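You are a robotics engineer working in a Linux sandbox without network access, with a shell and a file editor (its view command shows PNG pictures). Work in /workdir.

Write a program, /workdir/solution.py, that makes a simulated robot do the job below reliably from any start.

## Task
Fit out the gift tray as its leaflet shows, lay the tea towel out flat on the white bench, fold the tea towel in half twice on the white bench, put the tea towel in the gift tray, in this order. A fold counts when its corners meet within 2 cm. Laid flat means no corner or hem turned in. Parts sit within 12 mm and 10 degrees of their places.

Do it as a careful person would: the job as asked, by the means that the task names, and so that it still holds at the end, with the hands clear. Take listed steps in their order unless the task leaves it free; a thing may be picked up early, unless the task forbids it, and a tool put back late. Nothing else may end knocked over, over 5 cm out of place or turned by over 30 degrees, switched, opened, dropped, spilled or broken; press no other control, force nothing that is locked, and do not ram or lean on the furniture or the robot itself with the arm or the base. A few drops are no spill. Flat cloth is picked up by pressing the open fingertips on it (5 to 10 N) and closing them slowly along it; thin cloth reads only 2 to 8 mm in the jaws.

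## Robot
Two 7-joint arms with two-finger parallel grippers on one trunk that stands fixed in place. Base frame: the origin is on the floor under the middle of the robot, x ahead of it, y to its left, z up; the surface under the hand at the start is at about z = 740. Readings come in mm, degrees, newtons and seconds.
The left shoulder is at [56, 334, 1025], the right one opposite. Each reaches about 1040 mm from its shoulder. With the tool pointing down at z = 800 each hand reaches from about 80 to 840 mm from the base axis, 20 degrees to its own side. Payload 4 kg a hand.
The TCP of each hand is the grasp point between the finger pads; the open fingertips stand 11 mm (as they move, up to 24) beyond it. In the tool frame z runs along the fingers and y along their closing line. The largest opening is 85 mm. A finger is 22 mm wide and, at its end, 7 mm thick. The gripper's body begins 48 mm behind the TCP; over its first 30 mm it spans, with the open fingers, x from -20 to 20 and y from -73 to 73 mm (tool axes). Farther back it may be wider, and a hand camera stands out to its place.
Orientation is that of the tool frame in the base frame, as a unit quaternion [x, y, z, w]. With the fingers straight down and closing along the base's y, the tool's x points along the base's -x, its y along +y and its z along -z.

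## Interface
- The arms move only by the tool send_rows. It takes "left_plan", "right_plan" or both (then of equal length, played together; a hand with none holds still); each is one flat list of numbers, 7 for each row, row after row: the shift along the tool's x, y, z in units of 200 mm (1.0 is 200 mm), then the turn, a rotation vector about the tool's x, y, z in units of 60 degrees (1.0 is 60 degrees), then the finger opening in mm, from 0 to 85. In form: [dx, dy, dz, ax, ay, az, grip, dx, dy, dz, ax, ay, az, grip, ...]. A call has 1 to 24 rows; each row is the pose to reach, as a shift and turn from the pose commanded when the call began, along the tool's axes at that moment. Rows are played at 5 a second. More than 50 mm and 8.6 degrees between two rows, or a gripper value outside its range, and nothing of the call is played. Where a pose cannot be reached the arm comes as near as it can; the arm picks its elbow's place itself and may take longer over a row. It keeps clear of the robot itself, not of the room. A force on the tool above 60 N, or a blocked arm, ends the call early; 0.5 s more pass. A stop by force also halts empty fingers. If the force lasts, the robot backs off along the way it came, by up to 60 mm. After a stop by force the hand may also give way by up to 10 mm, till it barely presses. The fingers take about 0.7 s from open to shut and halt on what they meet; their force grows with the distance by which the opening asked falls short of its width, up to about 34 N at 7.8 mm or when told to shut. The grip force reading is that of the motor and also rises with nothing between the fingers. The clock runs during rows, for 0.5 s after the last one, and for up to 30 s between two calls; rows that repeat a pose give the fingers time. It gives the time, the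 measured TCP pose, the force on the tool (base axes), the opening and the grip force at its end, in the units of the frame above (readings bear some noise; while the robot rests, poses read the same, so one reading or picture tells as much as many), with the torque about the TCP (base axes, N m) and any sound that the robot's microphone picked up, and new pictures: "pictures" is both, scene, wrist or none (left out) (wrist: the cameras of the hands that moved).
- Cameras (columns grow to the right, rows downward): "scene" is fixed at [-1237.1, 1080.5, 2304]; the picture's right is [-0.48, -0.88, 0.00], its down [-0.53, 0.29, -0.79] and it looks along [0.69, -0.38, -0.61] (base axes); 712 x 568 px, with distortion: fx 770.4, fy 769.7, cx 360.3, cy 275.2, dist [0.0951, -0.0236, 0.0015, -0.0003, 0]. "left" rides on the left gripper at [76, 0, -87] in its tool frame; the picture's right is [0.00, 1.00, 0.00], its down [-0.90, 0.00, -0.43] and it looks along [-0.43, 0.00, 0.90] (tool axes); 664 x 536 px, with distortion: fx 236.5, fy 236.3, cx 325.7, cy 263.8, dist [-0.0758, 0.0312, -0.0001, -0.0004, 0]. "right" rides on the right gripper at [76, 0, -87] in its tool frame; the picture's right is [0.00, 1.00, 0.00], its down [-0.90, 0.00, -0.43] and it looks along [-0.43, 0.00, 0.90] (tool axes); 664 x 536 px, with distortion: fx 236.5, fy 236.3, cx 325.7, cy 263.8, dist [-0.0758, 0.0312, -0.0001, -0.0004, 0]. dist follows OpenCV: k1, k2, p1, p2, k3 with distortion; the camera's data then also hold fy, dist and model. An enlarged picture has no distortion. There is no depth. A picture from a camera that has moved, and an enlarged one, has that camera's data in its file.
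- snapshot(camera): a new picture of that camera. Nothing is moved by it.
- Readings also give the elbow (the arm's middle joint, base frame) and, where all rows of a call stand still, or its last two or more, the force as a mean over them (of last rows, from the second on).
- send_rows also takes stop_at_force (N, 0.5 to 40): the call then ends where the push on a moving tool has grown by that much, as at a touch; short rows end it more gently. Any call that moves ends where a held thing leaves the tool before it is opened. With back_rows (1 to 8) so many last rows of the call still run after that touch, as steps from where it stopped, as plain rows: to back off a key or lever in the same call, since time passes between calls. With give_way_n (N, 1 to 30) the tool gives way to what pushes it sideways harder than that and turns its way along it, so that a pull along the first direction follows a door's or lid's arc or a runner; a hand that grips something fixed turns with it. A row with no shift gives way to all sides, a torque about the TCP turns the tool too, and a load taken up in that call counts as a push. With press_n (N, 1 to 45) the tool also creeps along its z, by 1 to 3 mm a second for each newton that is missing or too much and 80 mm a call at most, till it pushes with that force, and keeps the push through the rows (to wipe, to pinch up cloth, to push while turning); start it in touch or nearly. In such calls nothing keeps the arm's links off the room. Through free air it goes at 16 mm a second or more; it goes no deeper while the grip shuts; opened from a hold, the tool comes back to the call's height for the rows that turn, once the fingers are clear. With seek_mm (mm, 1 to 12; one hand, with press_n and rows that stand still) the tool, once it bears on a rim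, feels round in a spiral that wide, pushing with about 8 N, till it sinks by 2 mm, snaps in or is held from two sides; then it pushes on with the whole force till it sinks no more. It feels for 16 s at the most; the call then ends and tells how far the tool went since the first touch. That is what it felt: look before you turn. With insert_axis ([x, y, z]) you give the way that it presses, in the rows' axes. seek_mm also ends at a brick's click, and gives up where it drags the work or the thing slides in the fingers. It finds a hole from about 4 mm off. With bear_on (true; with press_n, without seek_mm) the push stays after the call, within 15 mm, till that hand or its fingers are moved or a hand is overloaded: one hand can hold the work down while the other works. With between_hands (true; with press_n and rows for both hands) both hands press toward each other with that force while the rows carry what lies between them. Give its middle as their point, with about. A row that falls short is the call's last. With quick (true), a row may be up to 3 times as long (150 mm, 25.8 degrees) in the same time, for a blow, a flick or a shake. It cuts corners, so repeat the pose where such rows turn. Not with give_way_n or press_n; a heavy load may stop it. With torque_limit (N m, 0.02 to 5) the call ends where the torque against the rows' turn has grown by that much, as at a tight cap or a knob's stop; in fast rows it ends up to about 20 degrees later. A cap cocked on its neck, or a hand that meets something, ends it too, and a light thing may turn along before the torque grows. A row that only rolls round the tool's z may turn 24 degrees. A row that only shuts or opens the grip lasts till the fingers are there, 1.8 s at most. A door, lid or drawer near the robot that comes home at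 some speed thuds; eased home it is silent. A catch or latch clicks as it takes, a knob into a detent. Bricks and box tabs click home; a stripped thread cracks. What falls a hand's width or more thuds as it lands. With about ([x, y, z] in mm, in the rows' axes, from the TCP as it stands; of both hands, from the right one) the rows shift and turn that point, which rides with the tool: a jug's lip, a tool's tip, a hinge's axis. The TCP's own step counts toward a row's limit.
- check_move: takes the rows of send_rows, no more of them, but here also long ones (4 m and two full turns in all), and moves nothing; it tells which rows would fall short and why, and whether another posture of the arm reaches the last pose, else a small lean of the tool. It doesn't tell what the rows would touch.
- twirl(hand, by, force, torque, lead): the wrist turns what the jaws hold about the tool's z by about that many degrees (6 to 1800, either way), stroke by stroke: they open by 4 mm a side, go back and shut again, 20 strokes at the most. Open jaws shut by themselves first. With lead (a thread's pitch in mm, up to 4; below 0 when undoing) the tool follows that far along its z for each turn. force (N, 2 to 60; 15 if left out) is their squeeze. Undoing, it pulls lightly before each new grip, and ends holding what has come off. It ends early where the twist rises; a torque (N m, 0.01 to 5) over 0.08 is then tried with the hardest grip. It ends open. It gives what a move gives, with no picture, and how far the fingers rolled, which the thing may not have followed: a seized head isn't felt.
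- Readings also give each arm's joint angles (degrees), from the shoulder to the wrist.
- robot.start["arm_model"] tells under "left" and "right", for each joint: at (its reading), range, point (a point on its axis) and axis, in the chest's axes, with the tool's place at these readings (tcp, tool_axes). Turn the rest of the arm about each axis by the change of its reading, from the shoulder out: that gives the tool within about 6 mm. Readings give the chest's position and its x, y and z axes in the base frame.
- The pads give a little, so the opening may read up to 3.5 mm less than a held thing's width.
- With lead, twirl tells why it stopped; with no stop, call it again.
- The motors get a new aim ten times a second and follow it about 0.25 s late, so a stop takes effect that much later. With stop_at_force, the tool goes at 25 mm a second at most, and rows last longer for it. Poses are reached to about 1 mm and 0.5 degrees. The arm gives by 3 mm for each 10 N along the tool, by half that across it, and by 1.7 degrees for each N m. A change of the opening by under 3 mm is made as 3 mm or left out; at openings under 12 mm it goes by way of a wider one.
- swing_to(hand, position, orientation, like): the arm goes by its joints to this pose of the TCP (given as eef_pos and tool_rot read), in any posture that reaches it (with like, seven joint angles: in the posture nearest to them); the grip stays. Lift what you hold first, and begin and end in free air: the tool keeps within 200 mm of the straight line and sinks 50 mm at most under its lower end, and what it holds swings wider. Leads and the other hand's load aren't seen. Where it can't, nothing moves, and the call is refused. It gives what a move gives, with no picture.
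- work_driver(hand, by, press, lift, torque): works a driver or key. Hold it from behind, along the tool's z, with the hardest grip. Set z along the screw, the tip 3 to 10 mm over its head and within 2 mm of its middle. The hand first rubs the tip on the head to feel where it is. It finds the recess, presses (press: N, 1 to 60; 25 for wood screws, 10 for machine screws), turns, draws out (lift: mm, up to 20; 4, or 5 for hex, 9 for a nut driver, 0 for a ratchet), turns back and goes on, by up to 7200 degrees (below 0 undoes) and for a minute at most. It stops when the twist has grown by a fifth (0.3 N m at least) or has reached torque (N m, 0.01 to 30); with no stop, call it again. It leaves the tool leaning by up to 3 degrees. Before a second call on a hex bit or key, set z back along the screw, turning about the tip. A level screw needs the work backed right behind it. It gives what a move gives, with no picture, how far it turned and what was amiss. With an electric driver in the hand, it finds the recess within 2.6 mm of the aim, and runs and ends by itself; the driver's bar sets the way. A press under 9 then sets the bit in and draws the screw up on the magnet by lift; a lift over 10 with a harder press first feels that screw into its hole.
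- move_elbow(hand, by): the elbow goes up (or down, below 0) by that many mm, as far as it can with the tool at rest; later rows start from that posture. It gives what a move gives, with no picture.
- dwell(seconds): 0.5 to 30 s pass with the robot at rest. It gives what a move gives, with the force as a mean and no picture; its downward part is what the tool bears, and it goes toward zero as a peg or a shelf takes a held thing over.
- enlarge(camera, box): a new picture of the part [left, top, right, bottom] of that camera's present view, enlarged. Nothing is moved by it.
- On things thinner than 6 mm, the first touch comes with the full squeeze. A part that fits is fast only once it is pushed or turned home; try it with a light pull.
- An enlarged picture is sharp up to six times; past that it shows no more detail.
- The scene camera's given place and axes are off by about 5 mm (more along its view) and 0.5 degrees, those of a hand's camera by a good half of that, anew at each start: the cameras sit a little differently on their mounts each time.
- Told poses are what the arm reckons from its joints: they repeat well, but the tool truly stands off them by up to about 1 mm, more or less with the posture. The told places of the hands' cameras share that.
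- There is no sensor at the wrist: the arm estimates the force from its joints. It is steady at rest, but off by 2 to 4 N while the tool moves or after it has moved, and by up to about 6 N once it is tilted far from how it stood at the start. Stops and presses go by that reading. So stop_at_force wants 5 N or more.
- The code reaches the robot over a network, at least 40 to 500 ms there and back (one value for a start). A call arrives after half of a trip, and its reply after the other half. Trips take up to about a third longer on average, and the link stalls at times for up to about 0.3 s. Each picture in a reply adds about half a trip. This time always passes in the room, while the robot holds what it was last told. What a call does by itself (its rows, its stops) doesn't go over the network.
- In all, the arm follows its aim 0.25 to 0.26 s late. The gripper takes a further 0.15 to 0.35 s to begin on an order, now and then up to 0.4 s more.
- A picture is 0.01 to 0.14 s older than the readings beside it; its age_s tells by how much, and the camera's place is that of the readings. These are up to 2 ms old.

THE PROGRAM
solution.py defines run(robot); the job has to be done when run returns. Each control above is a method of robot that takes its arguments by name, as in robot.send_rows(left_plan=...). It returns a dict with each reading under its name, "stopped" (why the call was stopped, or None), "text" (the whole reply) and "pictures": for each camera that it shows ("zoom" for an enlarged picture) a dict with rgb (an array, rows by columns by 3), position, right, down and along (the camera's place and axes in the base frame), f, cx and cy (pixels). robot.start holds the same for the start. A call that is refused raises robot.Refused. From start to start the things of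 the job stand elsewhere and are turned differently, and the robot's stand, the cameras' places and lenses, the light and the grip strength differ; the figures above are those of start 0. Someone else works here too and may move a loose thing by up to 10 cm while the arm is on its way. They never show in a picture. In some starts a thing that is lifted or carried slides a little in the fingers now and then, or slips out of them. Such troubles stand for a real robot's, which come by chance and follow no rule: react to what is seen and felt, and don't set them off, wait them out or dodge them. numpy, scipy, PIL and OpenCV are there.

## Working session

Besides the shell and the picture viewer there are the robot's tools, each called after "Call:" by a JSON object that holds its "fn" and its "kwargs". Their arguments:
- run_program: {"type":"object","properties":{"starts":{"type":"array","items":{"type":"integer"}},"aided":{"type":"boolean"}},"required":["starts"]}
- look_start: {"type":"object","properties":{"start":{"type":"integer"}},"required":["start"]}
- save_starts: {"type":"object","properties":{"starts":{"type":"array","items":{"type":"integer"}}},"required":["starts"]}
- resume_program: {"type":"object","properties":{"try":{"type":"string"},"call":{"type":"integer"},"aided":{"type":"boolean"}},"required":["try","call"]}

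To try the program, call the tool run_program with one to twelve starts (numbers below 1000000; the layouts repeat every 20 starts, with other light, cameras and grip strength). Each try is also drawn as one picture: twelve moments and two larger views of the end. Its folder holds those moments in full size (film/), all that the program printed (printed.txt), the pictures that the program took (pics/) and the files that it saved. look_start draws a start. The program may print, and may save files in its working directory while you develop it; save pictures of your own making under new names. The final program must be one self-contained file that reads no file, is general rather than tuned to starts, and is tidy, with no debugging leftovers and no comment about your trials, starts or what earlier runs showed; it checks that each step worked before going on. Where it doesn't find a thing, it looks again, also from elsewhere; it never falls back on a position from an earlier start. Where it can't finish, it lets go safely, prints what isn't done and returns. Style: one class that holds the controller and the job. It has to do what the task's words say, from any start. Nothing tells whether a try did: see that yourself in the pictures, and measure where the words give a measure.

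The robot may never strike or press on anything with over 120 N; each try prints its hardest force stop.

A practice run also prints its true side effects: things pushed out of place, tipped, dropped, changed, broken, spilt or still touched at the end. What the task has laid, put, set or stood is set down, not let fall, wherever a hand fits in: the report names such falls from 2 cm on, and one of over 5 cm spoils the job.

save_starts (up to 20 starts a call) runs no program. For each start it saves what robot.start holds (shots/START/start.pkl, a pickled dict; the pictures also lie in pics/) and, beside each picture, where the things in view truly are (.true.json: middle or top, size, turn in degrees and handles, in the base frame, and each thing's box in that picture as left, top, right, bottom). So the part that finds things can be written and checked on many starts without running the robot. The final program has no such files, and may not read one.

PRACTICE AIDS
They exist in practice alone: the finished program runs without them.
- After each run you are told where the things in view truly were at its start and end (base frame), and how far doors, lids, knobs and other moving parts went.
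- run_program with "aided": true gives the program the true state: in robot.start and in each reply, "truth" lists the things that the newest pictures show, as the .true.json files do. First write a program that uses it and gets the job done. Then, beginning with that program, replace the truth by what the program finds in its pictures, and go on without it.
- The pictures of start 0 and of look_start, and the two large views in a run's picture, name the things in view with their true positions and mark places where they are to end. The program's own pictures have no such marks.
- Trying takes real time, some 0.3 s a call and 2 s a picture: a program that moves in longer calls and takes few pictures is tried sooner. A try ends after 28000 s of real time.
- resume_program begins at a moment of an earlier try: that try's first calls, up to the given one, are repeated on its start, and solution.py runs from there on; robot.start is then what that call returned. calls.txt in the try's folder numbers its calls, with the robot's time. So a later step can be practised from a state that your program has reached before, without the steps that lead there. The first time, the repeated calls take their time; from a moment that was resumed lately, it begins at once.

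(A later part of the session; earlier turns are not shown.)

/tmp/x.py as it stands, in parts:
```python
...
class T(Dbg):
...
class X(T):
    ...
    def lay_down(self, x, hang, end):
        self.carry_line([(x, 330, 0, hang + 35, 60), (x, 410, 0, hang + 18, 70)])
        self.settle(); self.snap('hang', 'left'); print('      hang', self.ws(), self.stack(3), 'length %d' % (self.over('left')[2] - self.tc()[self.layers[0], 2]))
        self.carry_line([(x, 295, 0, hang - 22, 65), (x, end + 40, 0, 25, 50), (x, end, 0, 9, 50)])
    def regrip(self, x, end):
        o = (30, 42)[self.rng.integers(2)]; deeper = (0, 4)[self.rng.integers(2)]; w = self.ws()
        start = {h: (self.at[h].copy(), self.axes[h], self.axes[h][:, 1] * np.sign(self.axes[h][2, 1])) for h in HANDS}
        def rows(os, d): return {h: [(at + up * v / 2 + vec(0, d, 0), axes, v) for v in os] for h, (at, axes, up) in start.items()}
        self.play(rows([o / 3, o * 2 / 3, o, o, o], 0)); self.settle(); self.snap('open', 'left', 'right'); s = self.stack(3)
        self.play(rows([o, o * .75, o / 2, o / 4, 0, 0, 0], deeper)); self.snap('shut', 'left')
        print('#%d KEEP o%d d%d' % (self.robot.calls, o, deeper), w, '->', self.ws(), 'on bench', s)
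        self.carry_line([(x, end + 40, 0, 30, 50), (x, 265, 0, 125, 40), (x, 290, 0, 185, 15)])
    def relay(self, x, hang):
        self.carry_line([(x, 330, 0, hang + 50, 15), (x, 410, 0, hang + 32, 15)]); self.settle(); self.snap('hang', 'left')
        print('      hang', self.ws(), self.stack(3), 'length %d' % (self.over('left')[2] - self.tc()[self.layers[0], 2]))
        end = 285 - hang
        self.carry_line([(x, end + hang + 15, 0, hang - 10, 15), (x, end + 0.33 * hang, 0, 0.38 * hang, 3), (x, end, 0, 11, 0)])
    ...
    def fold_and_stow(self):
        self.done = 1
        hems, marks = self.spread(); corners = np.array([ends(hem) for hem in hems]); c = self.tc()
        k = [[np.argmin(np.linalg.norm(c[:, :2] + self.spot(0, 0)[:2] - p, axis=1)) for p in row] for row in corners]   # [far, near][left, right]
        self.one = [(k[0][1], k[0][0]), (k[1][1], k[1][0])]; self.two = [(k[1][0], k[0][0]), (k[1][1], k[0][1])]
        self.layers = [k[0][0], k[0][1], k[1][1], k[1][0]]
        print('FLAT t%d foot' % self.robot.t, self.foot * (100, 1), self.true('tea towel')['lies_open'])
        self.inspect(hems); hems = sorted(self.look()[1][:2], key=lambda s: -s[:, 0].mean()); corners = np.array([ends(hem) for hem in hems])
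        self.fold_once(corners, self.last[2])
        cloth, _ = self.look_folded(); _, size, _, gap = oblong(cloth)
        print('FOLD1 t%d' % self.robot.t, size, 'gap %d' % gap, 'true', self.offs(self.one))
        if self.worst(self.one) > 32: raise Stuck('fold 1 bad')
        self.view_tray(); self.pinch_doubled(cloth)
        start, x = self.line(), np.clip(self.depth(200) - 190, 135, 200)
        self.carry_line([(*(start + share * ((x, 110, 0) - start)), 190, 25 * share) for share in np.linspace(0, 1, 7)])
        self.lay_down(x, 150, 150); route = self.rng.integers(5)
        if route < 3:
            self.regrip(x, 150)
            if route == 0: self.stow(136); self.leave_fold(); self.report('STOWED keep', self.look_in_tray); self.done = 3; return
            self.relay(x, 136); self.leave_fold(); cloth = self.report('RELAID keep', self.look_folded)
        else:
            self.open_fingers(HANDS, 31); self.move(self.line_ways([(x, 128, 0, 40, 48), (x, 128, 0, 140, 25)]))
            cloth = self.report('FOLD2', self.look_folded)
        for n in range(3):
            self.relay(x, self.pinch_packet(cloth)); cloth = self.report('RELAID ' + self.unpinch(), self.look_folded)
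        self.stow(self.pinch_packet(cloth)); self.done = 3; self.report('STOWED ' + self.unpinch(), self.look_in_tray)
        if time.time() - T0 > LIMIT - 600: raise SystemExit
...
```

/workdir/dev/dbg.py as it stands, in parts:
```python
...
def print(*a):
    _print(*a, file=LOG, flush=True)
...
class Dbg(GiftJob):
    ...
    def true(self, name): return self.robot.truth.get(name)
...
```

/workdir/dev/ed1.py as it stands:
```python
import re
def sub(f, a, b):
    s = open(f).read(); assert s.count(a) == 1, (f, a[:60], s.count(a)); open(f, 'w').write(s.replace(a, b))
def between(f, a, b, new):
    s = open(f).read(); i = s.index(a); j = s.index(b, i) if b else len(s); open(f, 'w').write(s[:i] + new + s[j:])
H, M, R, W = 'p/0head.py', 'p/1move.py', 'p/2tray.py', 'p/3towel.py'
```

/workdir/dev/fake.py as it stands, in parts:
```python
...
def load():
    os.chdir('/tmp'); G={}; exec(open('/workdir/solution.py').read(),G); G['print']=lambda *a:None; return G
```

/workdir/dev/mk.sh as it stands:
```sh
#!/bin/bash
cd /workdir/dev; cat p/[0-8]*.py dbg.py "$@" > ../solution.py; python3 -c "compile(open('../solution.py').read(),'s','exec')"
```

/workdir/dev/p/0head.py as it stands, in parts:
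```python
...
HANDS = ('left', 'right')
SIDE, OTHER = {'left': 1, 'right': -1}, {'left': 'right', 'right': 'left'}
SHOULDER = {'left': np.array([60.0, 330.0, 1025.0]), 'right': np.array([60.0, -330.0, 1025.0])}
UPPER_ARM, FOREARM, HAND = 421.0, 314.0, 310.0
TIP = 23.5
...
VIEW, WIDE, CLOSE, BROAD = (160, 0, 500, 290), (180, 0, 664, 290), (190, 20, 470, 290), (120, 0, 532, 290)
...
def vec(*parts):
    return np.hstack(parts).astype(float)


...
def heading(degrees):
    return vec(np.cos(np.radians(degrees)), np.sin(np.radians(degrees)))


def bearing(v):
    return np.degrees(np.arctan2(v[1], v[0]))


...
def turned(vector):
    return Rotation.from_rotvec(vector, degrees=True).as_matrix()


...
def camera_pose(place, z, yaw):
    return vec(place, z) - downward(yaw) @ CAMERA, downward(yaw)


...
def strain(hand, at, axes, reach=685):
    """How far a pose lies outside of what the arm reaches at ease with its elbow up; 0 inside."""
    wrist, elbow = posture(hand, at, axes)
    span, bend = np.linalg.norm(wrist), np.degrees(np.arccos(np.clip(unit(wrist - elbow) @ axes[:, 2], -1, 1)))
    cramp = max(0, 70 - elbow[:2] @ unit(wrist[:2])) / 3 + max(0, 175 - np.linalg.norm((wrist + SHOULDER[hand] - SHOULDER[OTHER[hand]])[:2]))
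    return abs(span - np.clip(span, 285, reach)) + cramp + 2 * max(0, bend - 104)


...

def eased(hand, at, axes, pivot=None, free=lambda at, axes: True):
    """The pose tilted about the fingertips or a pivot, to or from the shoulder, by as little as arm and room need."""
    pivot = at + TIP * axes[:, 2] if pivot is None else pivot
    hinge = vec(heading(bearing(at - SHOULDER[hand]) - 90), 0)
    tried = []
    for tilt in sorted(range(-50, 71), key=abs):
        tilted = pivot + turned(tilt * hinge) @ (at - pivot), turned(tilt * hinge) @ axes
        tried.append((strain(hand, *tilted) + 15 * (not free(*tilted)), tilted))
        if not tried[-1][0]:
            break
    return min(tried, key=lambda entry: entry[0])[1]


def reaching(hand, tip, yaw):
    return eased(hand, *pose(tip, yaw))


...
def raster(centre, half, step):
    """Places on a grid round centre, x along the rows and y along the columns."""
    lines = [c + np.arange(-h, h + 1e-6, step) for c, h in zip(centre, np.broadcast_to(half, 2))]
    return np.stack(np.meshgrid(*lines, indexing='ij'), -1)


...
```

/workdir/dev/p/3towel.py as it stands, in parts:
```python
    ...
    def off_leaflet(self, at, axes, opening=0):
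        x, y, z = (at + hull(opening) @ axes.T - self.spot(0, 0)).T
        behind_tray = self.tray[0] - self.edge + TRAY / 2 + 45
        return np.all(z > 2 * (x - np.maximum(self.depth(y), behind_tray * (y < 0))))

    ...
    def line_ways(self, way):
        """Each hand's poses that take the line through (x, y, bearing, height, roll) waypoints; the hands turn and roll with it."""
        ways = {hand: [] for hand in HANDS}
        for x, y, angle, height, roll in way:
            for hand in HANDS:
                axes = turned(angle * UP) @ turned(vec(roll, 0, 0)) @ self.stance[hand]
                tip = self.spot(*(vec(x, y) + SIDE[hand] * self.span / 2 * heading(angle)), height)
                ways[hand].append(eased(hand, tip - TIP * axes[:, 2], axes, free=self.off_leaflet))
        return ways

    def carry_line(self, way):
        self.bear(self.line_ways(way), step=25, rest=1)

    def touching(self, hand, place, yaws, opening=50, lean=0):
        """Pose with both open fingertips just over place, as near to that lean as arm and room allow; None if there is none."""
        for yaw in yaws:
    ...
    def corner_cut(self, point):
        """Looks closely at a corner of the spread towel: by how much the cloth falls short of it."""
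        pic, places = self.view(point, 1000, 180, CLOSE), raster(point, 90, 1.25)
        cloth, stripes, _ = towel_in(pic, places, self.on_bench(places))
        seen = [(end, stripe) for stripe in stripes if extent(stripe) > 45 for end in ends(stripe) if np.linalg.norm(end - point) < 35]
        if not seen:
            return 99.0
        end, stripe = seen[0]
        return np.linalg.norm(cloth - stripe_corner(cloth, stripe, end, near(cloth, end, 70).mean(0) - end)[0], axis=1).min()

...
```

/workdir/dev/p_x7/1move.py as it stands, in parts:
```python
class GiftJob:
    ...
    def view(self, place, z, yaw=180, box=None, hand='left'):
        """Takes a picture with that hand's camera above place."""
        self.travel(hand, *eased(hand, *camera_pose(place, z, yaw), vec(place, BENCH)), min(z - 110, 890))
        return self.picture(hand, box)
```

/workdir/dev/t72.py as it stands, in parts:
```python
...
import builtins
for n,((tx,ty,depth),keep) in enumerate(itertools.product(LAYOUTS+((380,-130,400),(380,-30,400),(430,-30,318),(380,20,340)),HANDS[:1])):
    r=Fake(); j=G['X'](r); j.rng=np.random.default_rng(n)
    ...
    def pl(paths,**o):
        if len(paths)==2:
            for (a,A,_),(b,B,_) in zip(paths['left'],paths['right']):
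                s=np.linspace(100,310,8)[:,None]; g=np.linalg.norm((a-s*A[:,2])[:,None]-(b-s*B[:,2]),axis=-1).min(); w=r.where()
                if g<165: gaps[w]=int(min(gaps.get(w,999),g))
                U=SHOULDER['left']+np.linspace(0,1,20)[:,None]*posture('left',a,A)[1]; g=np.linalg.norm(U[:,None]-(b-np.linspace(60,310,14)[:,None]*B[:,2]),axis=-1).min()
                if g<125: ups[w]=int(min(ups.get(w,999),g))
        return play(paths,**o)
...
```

```bash
cd /workdir/dev; cat > /tmp/e.py <<'E'
from ed1 import *
sub(W, """                ways[hand].append(eased(hand, tip - TIP * axes[:, 2], axes, free=self.off_leaflet))
        return ways
""", """                ways[hand].append(eased(hand, tip - TIP * axes[:, 2], axes, free=self.off_leaflet))
            # Where the wrists come too near to each other, the one that has more room leans away.
            lack = 165 - np.linalg.norm(np.subtract(*[at - HAND * axes[:, 2] for at, axes in (ways[hand][-1] for hand in HANDS)]))
            leaning = {hand: tilted(*ways[hand][-1], SIDE[hand] * max(0, lack) / 5.8 * vec(heading(angle + 90), 0)) for hand in HANDS}
            hand = min(HANDS, key=lambda hand: strain(hand, *leaning[hand]) + 15 * (not self.off_leaflet(*leaning[hand])))
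            ways[hand][-1] = leaning[hand]
        return ways
""")
between(H, "def eased(hand", "def reaching(", '''def tilted(at, axes, turn, pivot=None):
    """The pose turned about the fingertips or a pivot."""
    pivot = at + TIP * axes[:, 2] if pivot is None else pivot
    return pivot + turned(turn) @ (at - pivot), turned(turn) @ axes


def eased(hand, at, axes, pivot=None, free=lambda at, axes: True):
    """The pose tilted to or from the shoulder by as little as arm and room need."""
    hinge = vec(heading(bearing(at - SHOULDER[hand]) - 90), 0)
    tried = []
    for tilt in sorted(range(-50, 71), key=abs):
        trial = tilted(at, axes, tilt * hinge, pivot)
        tried.append((strain(hand, *trial) + 15 * (not free(*trial)), trial))
        if not tried[-1][0]:
            break
    return min(tried, key=lambda entry: entry[0])[1]


''')
sub(W, """        pic, places = self.view(point, 1000, 180, CLOSE), raster(point, 90, 1.25)
""", """        stands = [(point + (ahead, 0), 1000, yaw) for ahead in (0, 40, 80) for yaw in (180, 240, 120, 270, 90)]
        pic = self.view(*min(stands, key=lambda stand: strain('left', *camera_pose(*stand))), CLOSE)
        places = raster(point, 90, 1.25)
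""")
sub('g7.py', "end = 285 - hang", "end = 263 - hang")
sub('g7.py', "self.lay_down(x, 150, 150)", "self.lay_down(x, 150, 128)")
sub('g7.py', "self.regrip(x, 150)", "self.regrip(x, 128)")
sub('g7.py', "[(x, 128, 0, 40, 48), (x, 128, 0, 140, 25)]", "[(x, 106, 0, 40, 48), (x, 106, 0, 140, 25)]")
sub('g7.py', "(x, 265, 0, 125, 40), (x, 290, 0, 185, 15)", "(x, 243, 0, 125, 40), (x, 270, 0, 185, 15)")
E
PYTHONPATH=. python3 /tmp/e.py; cat fbase.py g7.py > /tmp/x.py; ./mk.sh /tmp/x.py; python3 - <<'E'
import json,glob
out=[]
for k in range(20):
    f=glob.glob('/workdir/shots/%d/pics/*scene*.true.json'%k)[0]; T=json.load(open(f)); T=T if isinstance(T,list) else T['things']
    out.append((k,[tuple(int(v) for v in t['centre'][:2]) for t in T if t['name']=='gift tray']))
print(out)
E
sed -i 's/LAYOUTS+((380,-130,400),(380,-30,400),(430,-30,318),(380,20,340))/LAYOUTS+((380,-130,400),(480,-130,400),(480,-130,340),(480,-80,400),(430,20,318),(380,20,340))/; s/if g<165/if g<152/; s/if g<125/if g<100/' t72.py; python3 t72.py 2>&1 | sed "s/(('unfurl[^)]*), ([^)]*))//" | cut -c1-330 | tail -14
```

```text
380 -130 340 left 506 1  (('travel:628', 'l'), (82, -17, [200, 267, 913])) {'pinch_packet:1703': 146} UP {}
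380 20 370 left 567 1  (('travel:628', 'l'), (55, 18, [237, 353, 913])) (('pinch_packet:1703', 'r'), (15, -72, [275, 343, 843])) {'pinch_packet:1703': 149} UP {'fold_once:1359': 85, 'fold_once:1361': 99, 'regrip:1688': 70, 'relay:1690': 71, 'relay:1693': 76, 'leave_fold:1447': 82}
430 -130 330 left 509 1  (('travel:628', 'l'), (62, -40, [230, 307, 913])) (('unpinch:1717', 'l'), (15, 49, [512, -202, 884])) {'pinch_packet:1703': 149} UP {}
430 -30 340 left 537 1  (('travel:628', 'l'), (79, 2, [216, 332, 913])) {'pinch_packet:1703': 150} UP {}
480 -80 400 left 511 1 (('travel:628', 'l'), (42, -13, [248, 290, 913])) {} UP {}
480 20 345 left 539 1 (('travel:628', 'l'), (39, 36, [254, 325, 913])) (('pinch_packet:1703', 'r'), (40, -66, [350, 344, 843])) (('pinch_packet:1704', 'r'), (32, -66, [350, 344, 783])) (('pinch_packet:1705', 'r'), (31, -66, [350, 344, 768])) (('pinch_packet:1706', 'r'), (31, -66, [350, 344, 768])) (('pinch_packet:1707', 'r'), (3
380 -130 400 left 520 1  (('travel:628', 'l'), (78, -18, [204, 267, 913])) {} UP {'fold_once:1359': 93, 'relay:1690': 77, 'relay:1693': 84}
480 -130 400 left 508 1 (('travel:628', 'l'), (25, -42, [273, 307, 913])) (('unpinch:1717', 'l'), (19, 46, [560, -200, 888])) {} UP {}
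480 -130 340 left 509 1 (('travel:628', 'l'), (26, -24, [263, 267, 913])) (('unpinch:1717', 'l'), (23, 46, [561, -191, 888])) {} UP {}
480 -80 400 left 528 1 (('travel:628', 'l'), (42, -13, [248, 290, 913])) {} UP {'regrip:1688': 76, 'relay:1690': 81, 'relay:1693': 89}
430 20 318 left 544 1  (('travel:628', 'l'), (77, 22, [210, 381, 913])) (('pinch_packet:1703', 'r'), (16, -71, [280, 344, 843])) {'pinch_packet:1703': 151} UP {}
380 20 340 left 431 1  (('travel:628', 'l'), (59, 18, [233, 353, 913])) {} UP {'bring_in_reach:1343': 83, 'fold_once:1359': 99, 'regrip:1688': 94, 'stow:1452': 86}Traceback (most recent call last):
  File "<stdin>", line 5, in <module>
KeyError: 'centre'
```

```bash
cd /workdir; ls; ls dev dev/p; wc -l dev/p/*.py dev/g7.py dev/fbase.py dev/dbg.py; cat dev/mk.sh
```

```text
dev
pics
runs
shots
solution.py
start0
v
dev:
base.py
cam.py
caps.py
dbg.py
e1.py
e10.py
e11.py
e12.py
e13.py
e14.py
e15.py
e16.py
e17.py
e18.py
e19.py
e2.py
e20.py
e21.py
e3.py
e4.py
e5.py
e6.py
e7.py
e8.py
e9.py
e_x5.py
ed1.py
f1.py
f2.py
f3.py
f4.py
f5.py
f6.py
f7.py
fake.py
fbase.py
g1.py
g2.py
g3.py
g4.py
g5.py
g6.py
g7.py
job.py
kin.py
last.sh
lk.py
lk0.py
mk.sh
mont.py
orth.py
p
p043
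p048
p049
p051
p_x4
p_x5
p_x6
p_x7
sim.py
sol043.py
sol053.py
st.py
state.py
t1.py
t10.py
t11.py
t12.py
t13.py
t14.py
t15.py
t16.py
t17.py
t18.py
t19.py
t2.py
t20.py
t21.py
t22.py
t23.py
t24.py
t3.py
t30.py
t31.py
t32.py
t33.py
t34.py
t35.py
t36.py
t37.py
t38.py
t39.py
t4.py
t40.py
t41.py
t42.py
t43.py
t44.py
t45.py
t46.py
t47.py
t48.py
t49.py
t5.py
t50.py
t51.py
t52.py
t53.py
t54.py
t55.py
t56.py
t57.py
t58.py
t59.py
t6.py
t60.py
t61.py
t62.py
t63.py
t64.py
t65.py
t66.py
t7.py
t70.py
t71.py
t72.py
t8.py
t9.py
var.py
vis.py

dev/p:
0head.py
1move.py
2tray.py
3towel.py
  524 dev/p/0head.py
  129 dev/p/1move.py
  245 dev/p/2tray.py
  620 dev/p/3towel.py
  109 dev/g7.py
   45 dev/fbase.py
   78 dev/dbg.py
 1750 total
#!/bin/bash
cd /workdir/dev; cat p/[0-8]*.py dbg.py "$@" > ../solution.py; python3 -c "compile(open('../solution.py').read(),'s','exec')"
```

```bash
cd /workdir/dev; cat g7.py; cat fbase.py; cat dbg.py; cat t72.py
```

```text
LIMIT = 3400
trace('fetch')
class X(T):
    def snap(self, tag, *hands):
        for h in hands: self.robot.tag = tag; self.robot.enlarge(camera=h, box=[206, 180, 446, 360])
    def offs(self, order, n=2):
        c = self.tc(); return ' '.join(ints(c[a, :n] - c[b, :n]) for a, b in order)
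    def worst(self, order=None):
        c = self.tc(); return max(np.linalg.norm(c[a] - c[b]) for a, b in order or self.one + self.two)
    def stack(self, n=2):
        c = self.tc(); return ints(c[self.layers[1:], :n] - c[self.layers[0], :n])
    def ws(self): return 'w %.1f %.1f' % (self.width('left'), self.width('right'))
    def drawn_in(self, hem, turn):
        r = super().drawn_in(hem, turn); c = self.tc(); w = [np.linalg.norm(c[a] - c[b]) for a, b in self.two]
        print('#%d TRIAL' % self.robot.calls, 'seen %d' % r, ints(w), self.ws())
        return r
    def cut(self, point):
        g = self.corner_cut(point); c = self.tc(); k = np.argmin(np.linalg.norm(c[:, :2] + self.spot(0, 0)[:2] - point, axis=1))
        return g, '#%d c%d cut %.1f z%d off %s' % (self.robot.calls, k, g, c[k, 2], ints(c[k, :2] + self.spot(0, 0)[:2] - point))
    def inspect(self, hems):
        cloth = self.last[0]
        for hem, row in zip(hems, 'FN'):
            for hand, corner in hem_corners(cloth, hem)[0].items():
                g, s = self.cut(corner[0]); z = int(s.split(' z')[1].split()[0])
                if g > 4 or z > 4:
                    self.iron(corner); s += '  IRONED ' + self.cut(corner[0])[1]
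                print('   CORNER', row + hand[0].upper(), s)
    def look(self, hand='left', leaflet=False):
        self.last = super().look(hand, leaflet); return self.last
    def report(self, tag, look):
        try: cloth, stripes = look(); seen = 'excess ' + ints(oblong(cloth)[1] - FOLDED); seen += ' lack ' + ints(quarter(cloth, stripes)[2])
        except Stuck as e: cloth, seen = None, 'REFUSED'
        print(tag, '#%d t%d' % (self.robot.calls, self.robot.t), 'worst %d' % self.worst(), 'stack', self.stack(), 'z', ints(self.tc()[self.layers, 2]), 'bottom', ints(self.tc()[self.layers[0], :2] + self.spot(0, 0)[:2] - self.tray), 'top %d' % (self.true('tea towel')['top_z'] - 740), seen)
        if cloth is None or self.worst() > 50: raise Stuck('worn')
        return cloth
    def lay_down(self, x, hang, end):
        self.carry_line([(x, 330, 0, hang + 35, 60), (x, 410, 0, hang + 18, 70)])
        self.settle(); self.snap('hang', 'left'); print('      hang', self.ws(), self.stack(3), 'length %d' % (self.over('left')[2] - self.tc()[self.layers[0], 2]))
        self.carry_line([(x, 295, 0, hang - 22, 65), (x, end + 40, 0, 25, 50), (x, end, 0, 9, 50)])
    def regrip(self, x, end):
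        o = (30, 42)[self.rng.integers(2)]; deeper = (0, 4)[self.rng.integers(2)]; w = self.ws()
        start = {h: (self.at[h].copy(), self.axes[h], self.axes[h][:, 1] * np.sign(self.axes[h][2, 1])) for h in HANDS}
        def rows(os, d): return {h: [(at + up * v / 2 + vec(0, d, 0), axes, v) for v in os] for h, (at, axes, up) in start.items()}
        self.play(rows([o / 3, o * 2 / 3, o, o, o], 0)); self.settle(); self.snap('open', 'left', 'right'); s = self.stack(3)
        self.play(rows([o, o * .75, o / 2, o / 4, 0, 0, 0], deeper)); self.snap('shut', 'left')
        print('#%d KEEP o%d d%d' % (self.robot.calls, o, deeper), w, '->', self.ws(), 'on bench', s)
        self.carry_line([(x, end + 40, 0, 30, 50), (x, 243, 0, 125, 40), (x, 270, 0, 185, 15)])
    def relay(self, x, hang):
        self.carry_line([(x, 330, 0, hang + 50, 15), (x, 410, 0, hang + 32, 15)]); self.settle(); self.snap('hang', 'left')
        print('      hang', self.ws(), self.stack(3), 'length %d' % (self.over('left')[2] - self.tc()[self.layers[0], 2]))
        end = 263 - hang
        self.carry_line([(x, end + hang + 15, 0, hang - 10, 15), (x, end + 0.33 * hang, 0, 0.38 * hang, 3), (x, end, 0, 11, 0)])
    def pinch_packet(self, cloth):
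        middle, _, turn, _ = oblong(cloth); along, out, poses = heading(turn), heading(turn + 90), {}
        kind, o = (('par', 60), ('par', 80), ('perp', 44))[self.rng.integers(3)]; slant = (0, 10)[self.rng.integers(2)] * (kind == 'par'); force = (10, 16)[self.rng.integers(2)]
        for hand in HANDS:
            place = middle + (SIDE[hand] * 82 - 4) * along if kind == 'par' else middle + SIDE[hand] * 78 * along
            fold = np.percentile((cloth[np.abs((cloth - place) @ along) < 14] - place) @ out, 0.5)
            at = place + (fold + (12 + o / 2 if kind == 'par' else 13)) * out
            poses[hand] = (*pose(vec(at, BENCH + 5), (180 if kind == 'par' else 270) + turn), o)
        s = vec(slant * out, 0)
        if not self.move({h: [(at + 75 * UP - s, axes, o), (at + 22 * UP - s, axes)] for h, (at, axes, o) in poses.items()}): raise Stuck('not down')
        self.move({h: [(at, axes)] for h, (at, axes, o) in poses.items()}, step=8)
        self.play({h: [self.shifted(h, 0)] * 6 for h in HANDS}, press_n=force); self.snap('down', 'left'); z = [self.over(h)[2] for h in HANDS]; s0 = self.stack()
        self.play({h: [self.shifted(h, 0, o * k) for k in vec(np.linspace(1, 0, 2 + o // 9)[1:], 0, 0)] for h in HANDS}, press_n=force); w = self.ws()
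        self.play({h: [self.shifted(h, height * UP) for height in (2.5, 2.5, 2.5, 8, 16, 25)] for h in HANDS}); self.snap('shut', 'left', 'right')
        print('#%d PINCH %s o%d slant%d f%d z%s' % (self.robot.calls, kind, o, slant, force, ints(z)), 'pressed', s0, w, '->', self.ws(), self.stack())
        self.take_line(); self.kind, self.o = kind, o
        hang = 144 - o if kind == 'par' else 132
        self.carry_line([(*(self.line() + (0, 0.3 * hang, 0)), 0.65 * hang, 10)])
        return hang
    def unpinch(self):
        push = self.rng.integers(2); o = self.o; across = vec(heading(self.line()[2] + 90), 0); line = vec(heading(self.line()[2]), 0)
        away = {h: -across if self.kind == 'par' else SIDE[h] * line for h in HANDS}; os = vec(0, np.linspace(0, o, 2 + o // 10), o)
        self.play({h: [self.shifted(h, away[h] * v / 2 * (1 if self.kind == 'par' else 0.5) - push * 4 * UP, v) for v in os] for h in HANDS}, **(dict(press_n=4) if push else {}))
        self.move({h: [self.shifted(h, z * UP) for z in (15, 45, 110)] for h in HANDS}); return 'push%d' % push
    def fold_and_stow(self):
        self.done = 1
        hems, marks = self.spread(); corners = np.array([ends(hem) for hem in hems]); c = self.tc()
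        k = [[np.argmin(np.linalg.norm(c[:, :2] + self.spot(0, 0)[:2] - p, axis=1)) for p in row] for row in corners]   # [far, near][left, right]
        self.one = [(k[0][1], k[0][0]), (k[1][1], k[1][0])]; self.two = [(k[1][0], k[0][0]), (k[1][1], k[0][1])]
        self.layers = [k[0][0], k[0][1], k[1][1], k[1][0]]
        print('FLAT t%d foot' % self.robot.t, self.foot * (100, 1), self.true('tea towel')['lies_open'])
        self.inspect(hems); hems = sorted(self.look()[1][:2], key=lambda s: -s[:, 0].mean()); corners = np.array([ends(hem) for hem in hems])
        self.fold_once(corners, self.last[2])
        cloth, _ = self.look_folded(); _, size, _, gap = oblong(cloth)
        print('FOLD1 t%d' % self.robot.t, size, 'gap %d' % gap, 'true', self.offs(self.one))
        if self.worst(self.one) > 32: raise Stuck('fold 1 bad')
        self.view_tray(); self.pinch_doubled(cloth)
        start, x = self.line(), np.clip(self.depth(200) - 190, 135, 200)
        self.carry_line([(*(start + share * ((x, 110, 0) - start)), 190, 25 * share) for share in np.linspace(0, 1, 7)])
        self.lay_down(x, 150, 128); route = self.rng.integers(5)
        if route < 3:
            self.regrip(x, 128)
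            if route == 0: self.stow(136); self.leave_fold(); self.report('STOWED keep', self.look_in_tray); self.done = 3; return
            self.relay(x, 136); self.leave_fold(); cloth = self.report('RELAID keep', self.look_folded)
        else:
            self.open_fingers(HANDS, 31); self.move(self.line_ways([(x, 106, 0, 40, 48), (x, 106, 0, 140, 25)]))
            cloth = self.report('FOLD2', self.look_folded)
        for n in range(3):
            self.relay(x, self.pinch_packet(cloth)); cloth = self.report('RELAID ' + self.unpinch(), self.look_folded)
        self.stow(self.pinch_packet(cloth)); self.done = 3; self.report('STOWED ' + self.unpinch(), self.look_in_tray)
        if time.time() - T0 > LIMIT - 600: raise SystemExit
def run(robot):
    j = X(robot); j.rng = np.random.default_rng(int(j.at['left'][0] * 10 + j.at['right'][1] * 1000) % 100000)
    try: j.work()
    except SystemExit: pass
    except Exception:
        import traceback; print(traceback.format_exc()[-1500:])
T0, LIMIT = time.time(), 2700
def pairs(c): return [int(np.linalg.norm(c[i] - c[j])) for i, j in ((0, 1), (3, 2), (0, 3), (1, 2), (0, 2), (1, 3))]
def ints(a): return str(np.round(np.array(a, float)).astype(int).tolist()).replace(' ', '')
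class T(Dbg):
    fails = 0
    def note(self, e):
        print('#%d t%d !! %s' % (self.robot.calls, self.robot.t, e)); self.fails += 1
        if self.fails > 14: raise SystemExit
    def tc(self): return np.array(self.true('tea towel')['own_corners']) - self.spot(0, 0)
    def joints(self, h): return h[0] + ints(self.reply[h + '_joint angles'])
    def look(self, hand='left', leaflet=False):
        cloth, stripes, marks = super().look(hand, leaflet); m, s, a, g = oblong(cloth); t = self.true('tea towel'); c = self.tc()
        print('#%d t%d look%s' % (self.robot.calls, self.robot.t, hand[0]), ints(s), 'a%.0f' % a, ['%d/%d' % (extent(p), flaw(cloth, p)) for p in sorted(stripes[:2], key=lambda p: -p[:, 0].mean()) if extent(p) > 100],
              'n' + ints(narrowing(stripes[:2])) if len(stripes) > 1 and extent(stripes[1]) > 280 else '', 'm%d' % len(marks), '|', t['lies_open'], ints(c), ints(pairs(c)))
        return cloth, stripes, marks
    def press(self, poses, force):
        super().press(poses, force); self.z = {h: self.over(h)[2] for h in poses}
    def play(self, paths, **o):
        r = super().play(paths, **o)
        if o.get("press_n", 0) > 6: self.w = {h: self.width(h) for h in HANDS}
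        return r
    def nip(self, hands, force=8):
        r = super().nip(hands, force)
        print('#%d   pinch' % self.robot.calls, *['%s %s y%d l%d z%.0f w%.1f>%.1f' % (h[0], ints(self.over(h)[:2]), self.yaw.get(h, 0) % 360, np.degrees(np.arccos(min(1, -self.axes[h][2, 2]))), getattr(self, 'z', {}).get(h, 0), self.w[h], self.width(h)) for h in hands])
        return r
    def swing(self, hand, at, axes, like=None):
        r = super().swing(hand, at, axes, like)
        if not r or like is not None and np.abs(np.subtract(like, self.reply[hand + '_joint angles'])).max() > 35: print('      swing', r, self.joints(hand))
        return r
    def lowest_point(self, holder):
        p = super().lowest_point(holder)
        c = self.tc() + self.spot(0, 0); low = c[np.argmin(c[:, 2])]
        print('#%d t%d  low' % (self.robot.calls, self.robot.t), holder[0], 'z%d' % self.tip(holder)[2], 'err', None if p is None else ints(p - low), ints(low - self.tip(holder)))
        return p
    def take_lowest(self, holder, height):
        r = super().take_lowest(holder, height)
        print('#%d   grab L%d' % (self.robot.calls, r), 'w%.1f' % self.width(OTHER[holder])); return r
    def stretch(self, b):
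        a = self.apart(); r = super().stretch(b); print('      stretch %d -> %d' % (a, r)); return r
    def lay_by_hem(self, way):
        print('      LAY', way); super().lay_by_hem(way)
    def stroke(self, poses, drags, force=5):
        print('      STROKE', sys._getframe(1).f_code.co_name, *[h[0] + ints(p[0][:2] - self.spot(0, 0)[:2]) + '+' + ints(drags[h]) for h, p in poses.items() if p]); super().stroke(poses, drags, force)
    def make_room(self):
        print('      MAKE ROOM', self.foot * (100, 1)); super().make_room()

import pickle, time, sys
np.set_printoptions(precision=1, suppress=True, linewidth=200)
LOG = open('log.txt', 'w')
_print = print
def print(*a):
    _print(*a, file=LOG, flush=True)
SHORT = {'purple card divider': 'div', 'pink notelet box': 'pink', 'blue seal box': 'blue', 'yellow peg box': 'yellow', 'gift tray': 'tray', 'tea towel': 'towel', 'gift set leaflet': 'leaflet', 'gift parts board': 'board'}
class Spy:
    def __init__(self, robot):
        self.r = robot; self.start = robot.start; self.Refused = robot.Refused; self.truth = {}; self.n = 0; self.tag = ''; self.calls = 0; self.job = None; self.t = 0
        self.take(robot.start)
    def take(self, r):
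        self.t = r.get('t', self.t)
        for t in r.get('truth') or []:
            if 'centre' in t:
                o = self.truth.get(t['name'])
                if o and t['name'] != 'tea towel' and (np.linalg.norm(np.subtract(o['centre'], t['centre'])) > 2.5 or abs(o.get('tilt', 0) - t.get('tilt', 0)) > 2):
                    print('      [%s %s y%d t%d]' % (SHORT.get(t['name']), np.array(t['centre'], int), t.get('yaw', 0), t.get('tilt', 0)))
                self.truth[t['name']] = t
    def __getattr__(self, name):
        f = getattr(self.r, name)
        def call(**k):
            try: r = f(**k)
            except self.Refused as e:
                print('   refused', name, str(e)[:200]); raise
            self.take(r); self.calls += 1
            if time.time() - T0 > LIMIT: print("TIME UP"); raise SystemExit
            if r.get('stopped'): print('   #%d stopped:' % self.calls, r['stopped'][:110].split("; the comm")[0][8:])
            for cam, p in (r.get('pictures') or {}).items():
                self.n += 1
                q = dict(p); q['rgb'] = cv2.imencode('.jpg', np.ascontiguousarray(p['rgb']), [cv2.IMWRITE_JPEG_QUALITY, 98, cv2.IMWRITE_JPEG_SAMPLING_FACTOR, cv2.IMWRITE_JPEG_SAMPLING_FACTOR_444])[1]
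                keep = {a: b for a, b in vars(self.job).items() if a not in ('robot', 'reply')}
                pickle.dump(dict(pic=q, truth=dict(self.truth), tag=self.tag, args=k, job=keep, call=self.calls), open('cap%03d_%s.pkl' % (self.n, self.tag), 'wb'))
            return r
        return call
def brief(x):
    if isinstance(x, (tuple, list)): return '(' + ' '.join(brief(y) for y in x) + ')'
    if isinstance(x, dict): return '{..}' if 'rgb' in x or len(x) > 4 else '{' + ' '.join('%s:%s' % (k[0], brief(v)) for k, v in x.items()) + '}'
    if isinstance(x, np.ndarray): return str(x) if x.size < 5 else 'R(y%.1f t%.0f)' % (bearing(x[:, 0]), np.degrees(np.arccos(min(1, abs(x[2, 2]))))) if x.shape == (3, 3) else str(x.round().astype(int).tolist()) if x.size <= 12 else 'arr'
    if isinstance(x, (float, np.floating)): return '%.1f' % x
    return str(x)[:60]
class Dbg(GiftJob):
    def __init__(self, robot):
        super().__init__(Spy(robot)); self.robot.job = self
    def true(self, name): return self.robot.truth.get(name)
    def picture(self, hand, box=None):
        f = sys._getframe(1)
        while f.f_code.co_name in ('view', '<listcomp>', 'traced', 'overviews'): f = f.f_back
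        self.robot.tag = f.f_code.co_name.replace('_', '')
        return super().picture(hand, box)
    def scene(self, tag):
        self.robot.tag = tag; self.robot.snapshot(camera='scene')
    def show(self, tag, h):
        s = self.reply
        print('#%d' % self.robot.calls, tag, 't', s['t'], h[0], self.tip(h).round(1), 'F', s[h + '_wrist_force'], 'w', s[h + '_grip_width'], 'gf', s[h + '_grasp_force'])
    def play(self, paths, **o):
        ok = super().play(paths, **o)
        if not ok and not self.reply['stopped']:
            for h, p in paths.items(): print('   #%d short' % self.robot.calls, h, self.at[h].round(), 'for', p[-1][0].round(), np.round(self.reply[h + '_joint angles']))
        return ok
    def corners(self):
        t = self.true('tea towel')
        if not t: return
        c = np.array(t['own_corners'])
        print('     true', c.astype(int).tolist(), t['lies_open'], 'top', t['top_z'])
        return c
def trace(*names):
    for n in names:
        def make(n):
            f = getattr(Dbg, n)
            def traced(self, *a, **k):
                r = f(self, *a, **k)
                print('#%d t%d' % (self.robot.calls, self.robot.t), n, brief(a)[:110], '->', brief(r)[:150], *(('tray', self.tray, brief(self.skew)) if n in ('rim_seen', 'survey') else ()))
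                return r
            setattr(Dbg, n, traced)
        make(n)
T0, LIMIT = time.time(), 2400
from fake import *
import itertools
G=load()
def marks(j,c,n=5): return [j.spot(c[0]+dx,c[1]+dy)[:2] for dx in (-80,0,80) for dy in (160,80,0,-80,-160)[:n]]
import builtins
for n,((tx,ty,depth),keep) in enumerate(itertools.product(LAYOUTS+((380,-130,400),(480,-130,400),(480,-130,340),(480,-80,400),(430,20,318),(380,20,340)),HANDS[:1])):
    r=Fake(); j=G['X'](r); j.rng=np.random.default_rng(n)
    j.tray=vec(tx,ty); j.edge,j.side,j.board,j.foot=tx-199,ty+135,470,vec(0,depth)
    for h in HANDS: j.swing(h,*PARKED[h])
    r.truth=[dict(name='tea towel',centre=[0,0,0],own_corners=[[530,260,1040],[500,0,1200],[560,0,1100],[530,0,1350]],lies_open=.3,top_z=0,tilt=0,yaw=0)]; j.robot.take(dict(truth=r.truth))
    ap=(299,370) if keep=='right' else (299,205)
    tri=np.array([(70,35),(70,535),ap]); pts=raster((200,300),(200,290),2).reshape(-1,2); pts=pts[[cv2.pointPolygonTest(np.float32(tri),tuple(map(float,p)),False)>0 for p in pts[:]]]
    k=vec(70,35) if keep=='right' else vec(70,535); d=unit(k-ap); nn=heading(bearing(d)+90); nn*=-np.sign(nn[0])
    st=np.array([ap+d*s+nn*(18+w) for s in range(0,400,2) for w in (-3,0,3)])
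    O=j.spot(0,0)[:2]; X=min(depth-160,184)
    def half(l,far=True):
        c,s=flat(j,(X,245)); s[far]=rect(j,(X+(138.5 if far else -138.5),245),(6,l)); return c,s
    q=[(rect(j,(200,260),(150,150)),[]),(pts+O,[st+O]),flat(j,(160,240),l=405),half(400),half(415),half(400,False),flat(j,(X,245))]
    x1=min(172,depth-166); x2=np.clip(depth-190,135,200); stage=[0]
    def look(hand='left',leaflet=False):
        if hand=='left' and not j.holding('right'): j.park('right')
        j.go(hand,(*reaching(hand,j.spot(159,225-70*(hand=='right'),330-40*(hand=='right')),180),85)); 
        f=sys._getframe(1); who=f.f_code.co_name
        if who=='bring_in_reach': return None,None,marks(j,(X,245+j.drag))
        if who=='look_folded':
            stage[0]+=1
            if stage[0]>1: return rect(j,(x2,215),(216,156)),[rect(j,(x2,275-15*(stage[0]%2==0)),(216,6))],[]
            return rect(j,(x1,220),(313,220)),[rect(j,(x1+k*138,210),(6,226)) for k in (-1,1)],marks(j,(x1,90),2)
        j.last=(*(q.pop(0) if len(q)>1 else q[0]),marks(j,(X,245))); return j.last
    j.look=look; j.z=dict(a=0,b=0); cnt=[0]
    def lit():
        j.park('right'); cnt[0]+=1; c=j.tray-j.spot(0,0)[:2]
        return rect(j,c+(0,-35),(216,156)),[rect(j,c+(0,25-15*(cnt[0]%2)),(216,6))]
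    j.look_in_tray=lit
    j.look=look; j.measure_bench=lambda:0; j.view_tray=lambda:0; j.survey=lambda:0; j.fetch=lambda:0
    def picture(hand,box=None): return dict(position=j.at[hand]+j.axes[hand]@CAMERA)
    j.picture=picture; G['tints']=lambda *a:np.zeros((3,3,3))
    di=[0,50,50]; j.drawn_in=lambda *a:di.pop(0); j.worst=lambda o=0:20; G['towel_in']=lambda *a:(np.empty((0,2)),[],[])
    def ht(pic,place,way,lm):
        h='left' if way>0 else 'right'; z=j.tip(h)[2]-(380 if h=='left' else 470); return vec(place,z) if z<1077 else None
    G['hanging_tip']=ht
    def note(e): print('NOTE',e)
    j.note=note
    j.lowest_point=lambda h:G['GiftJob'].lowest_point(j,h)
    st0=j.stroke
    def st1(p,d,force=5): j.drag=list(d.values())[0][1]; st0(p,d,force)
    j.stroke=st1
    gaps={}; ups={}; play=j.play
    def pl(paths,**o):
        if len(paths)==2:
            for (a,A,_),(b,B,_) in zip(paths['left'],paths['right']):
                s=np.linspace(100,310,8)[:,None]; g=np.linalg.norm((a-s*A[:,2])[:,None]-(b-s*B[:,2]),axis=-1).min(); w=r.where()
                if g<152: gaps[w]=int(min(gaps.get(w,999),g))
                U=SHOULDER['left']+np.linspace(0,1,20)[:,None]*posture('left',a,A)[1]; g=np.linalg.norm(U[:,None]-(b-np.linspace(60,310,14)[:,None]*B[:,2]),axis=-1).min()
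                if g<100: ups[w]=int(min(ups.get(w,999),g))
        return play(paths,**o)
    j.play=pl
    try: j.fold_and_stow()
    except G['Stuck'] as e: print('STUCK',e)
    print(tx,ty,depth,keep,int(r.r['t']),len(q),*[(k,v) for k,v in r.bad.items() if 'lowest' not in k[0] and 'look' not in k[0]],gaps,'UP',ups)
```

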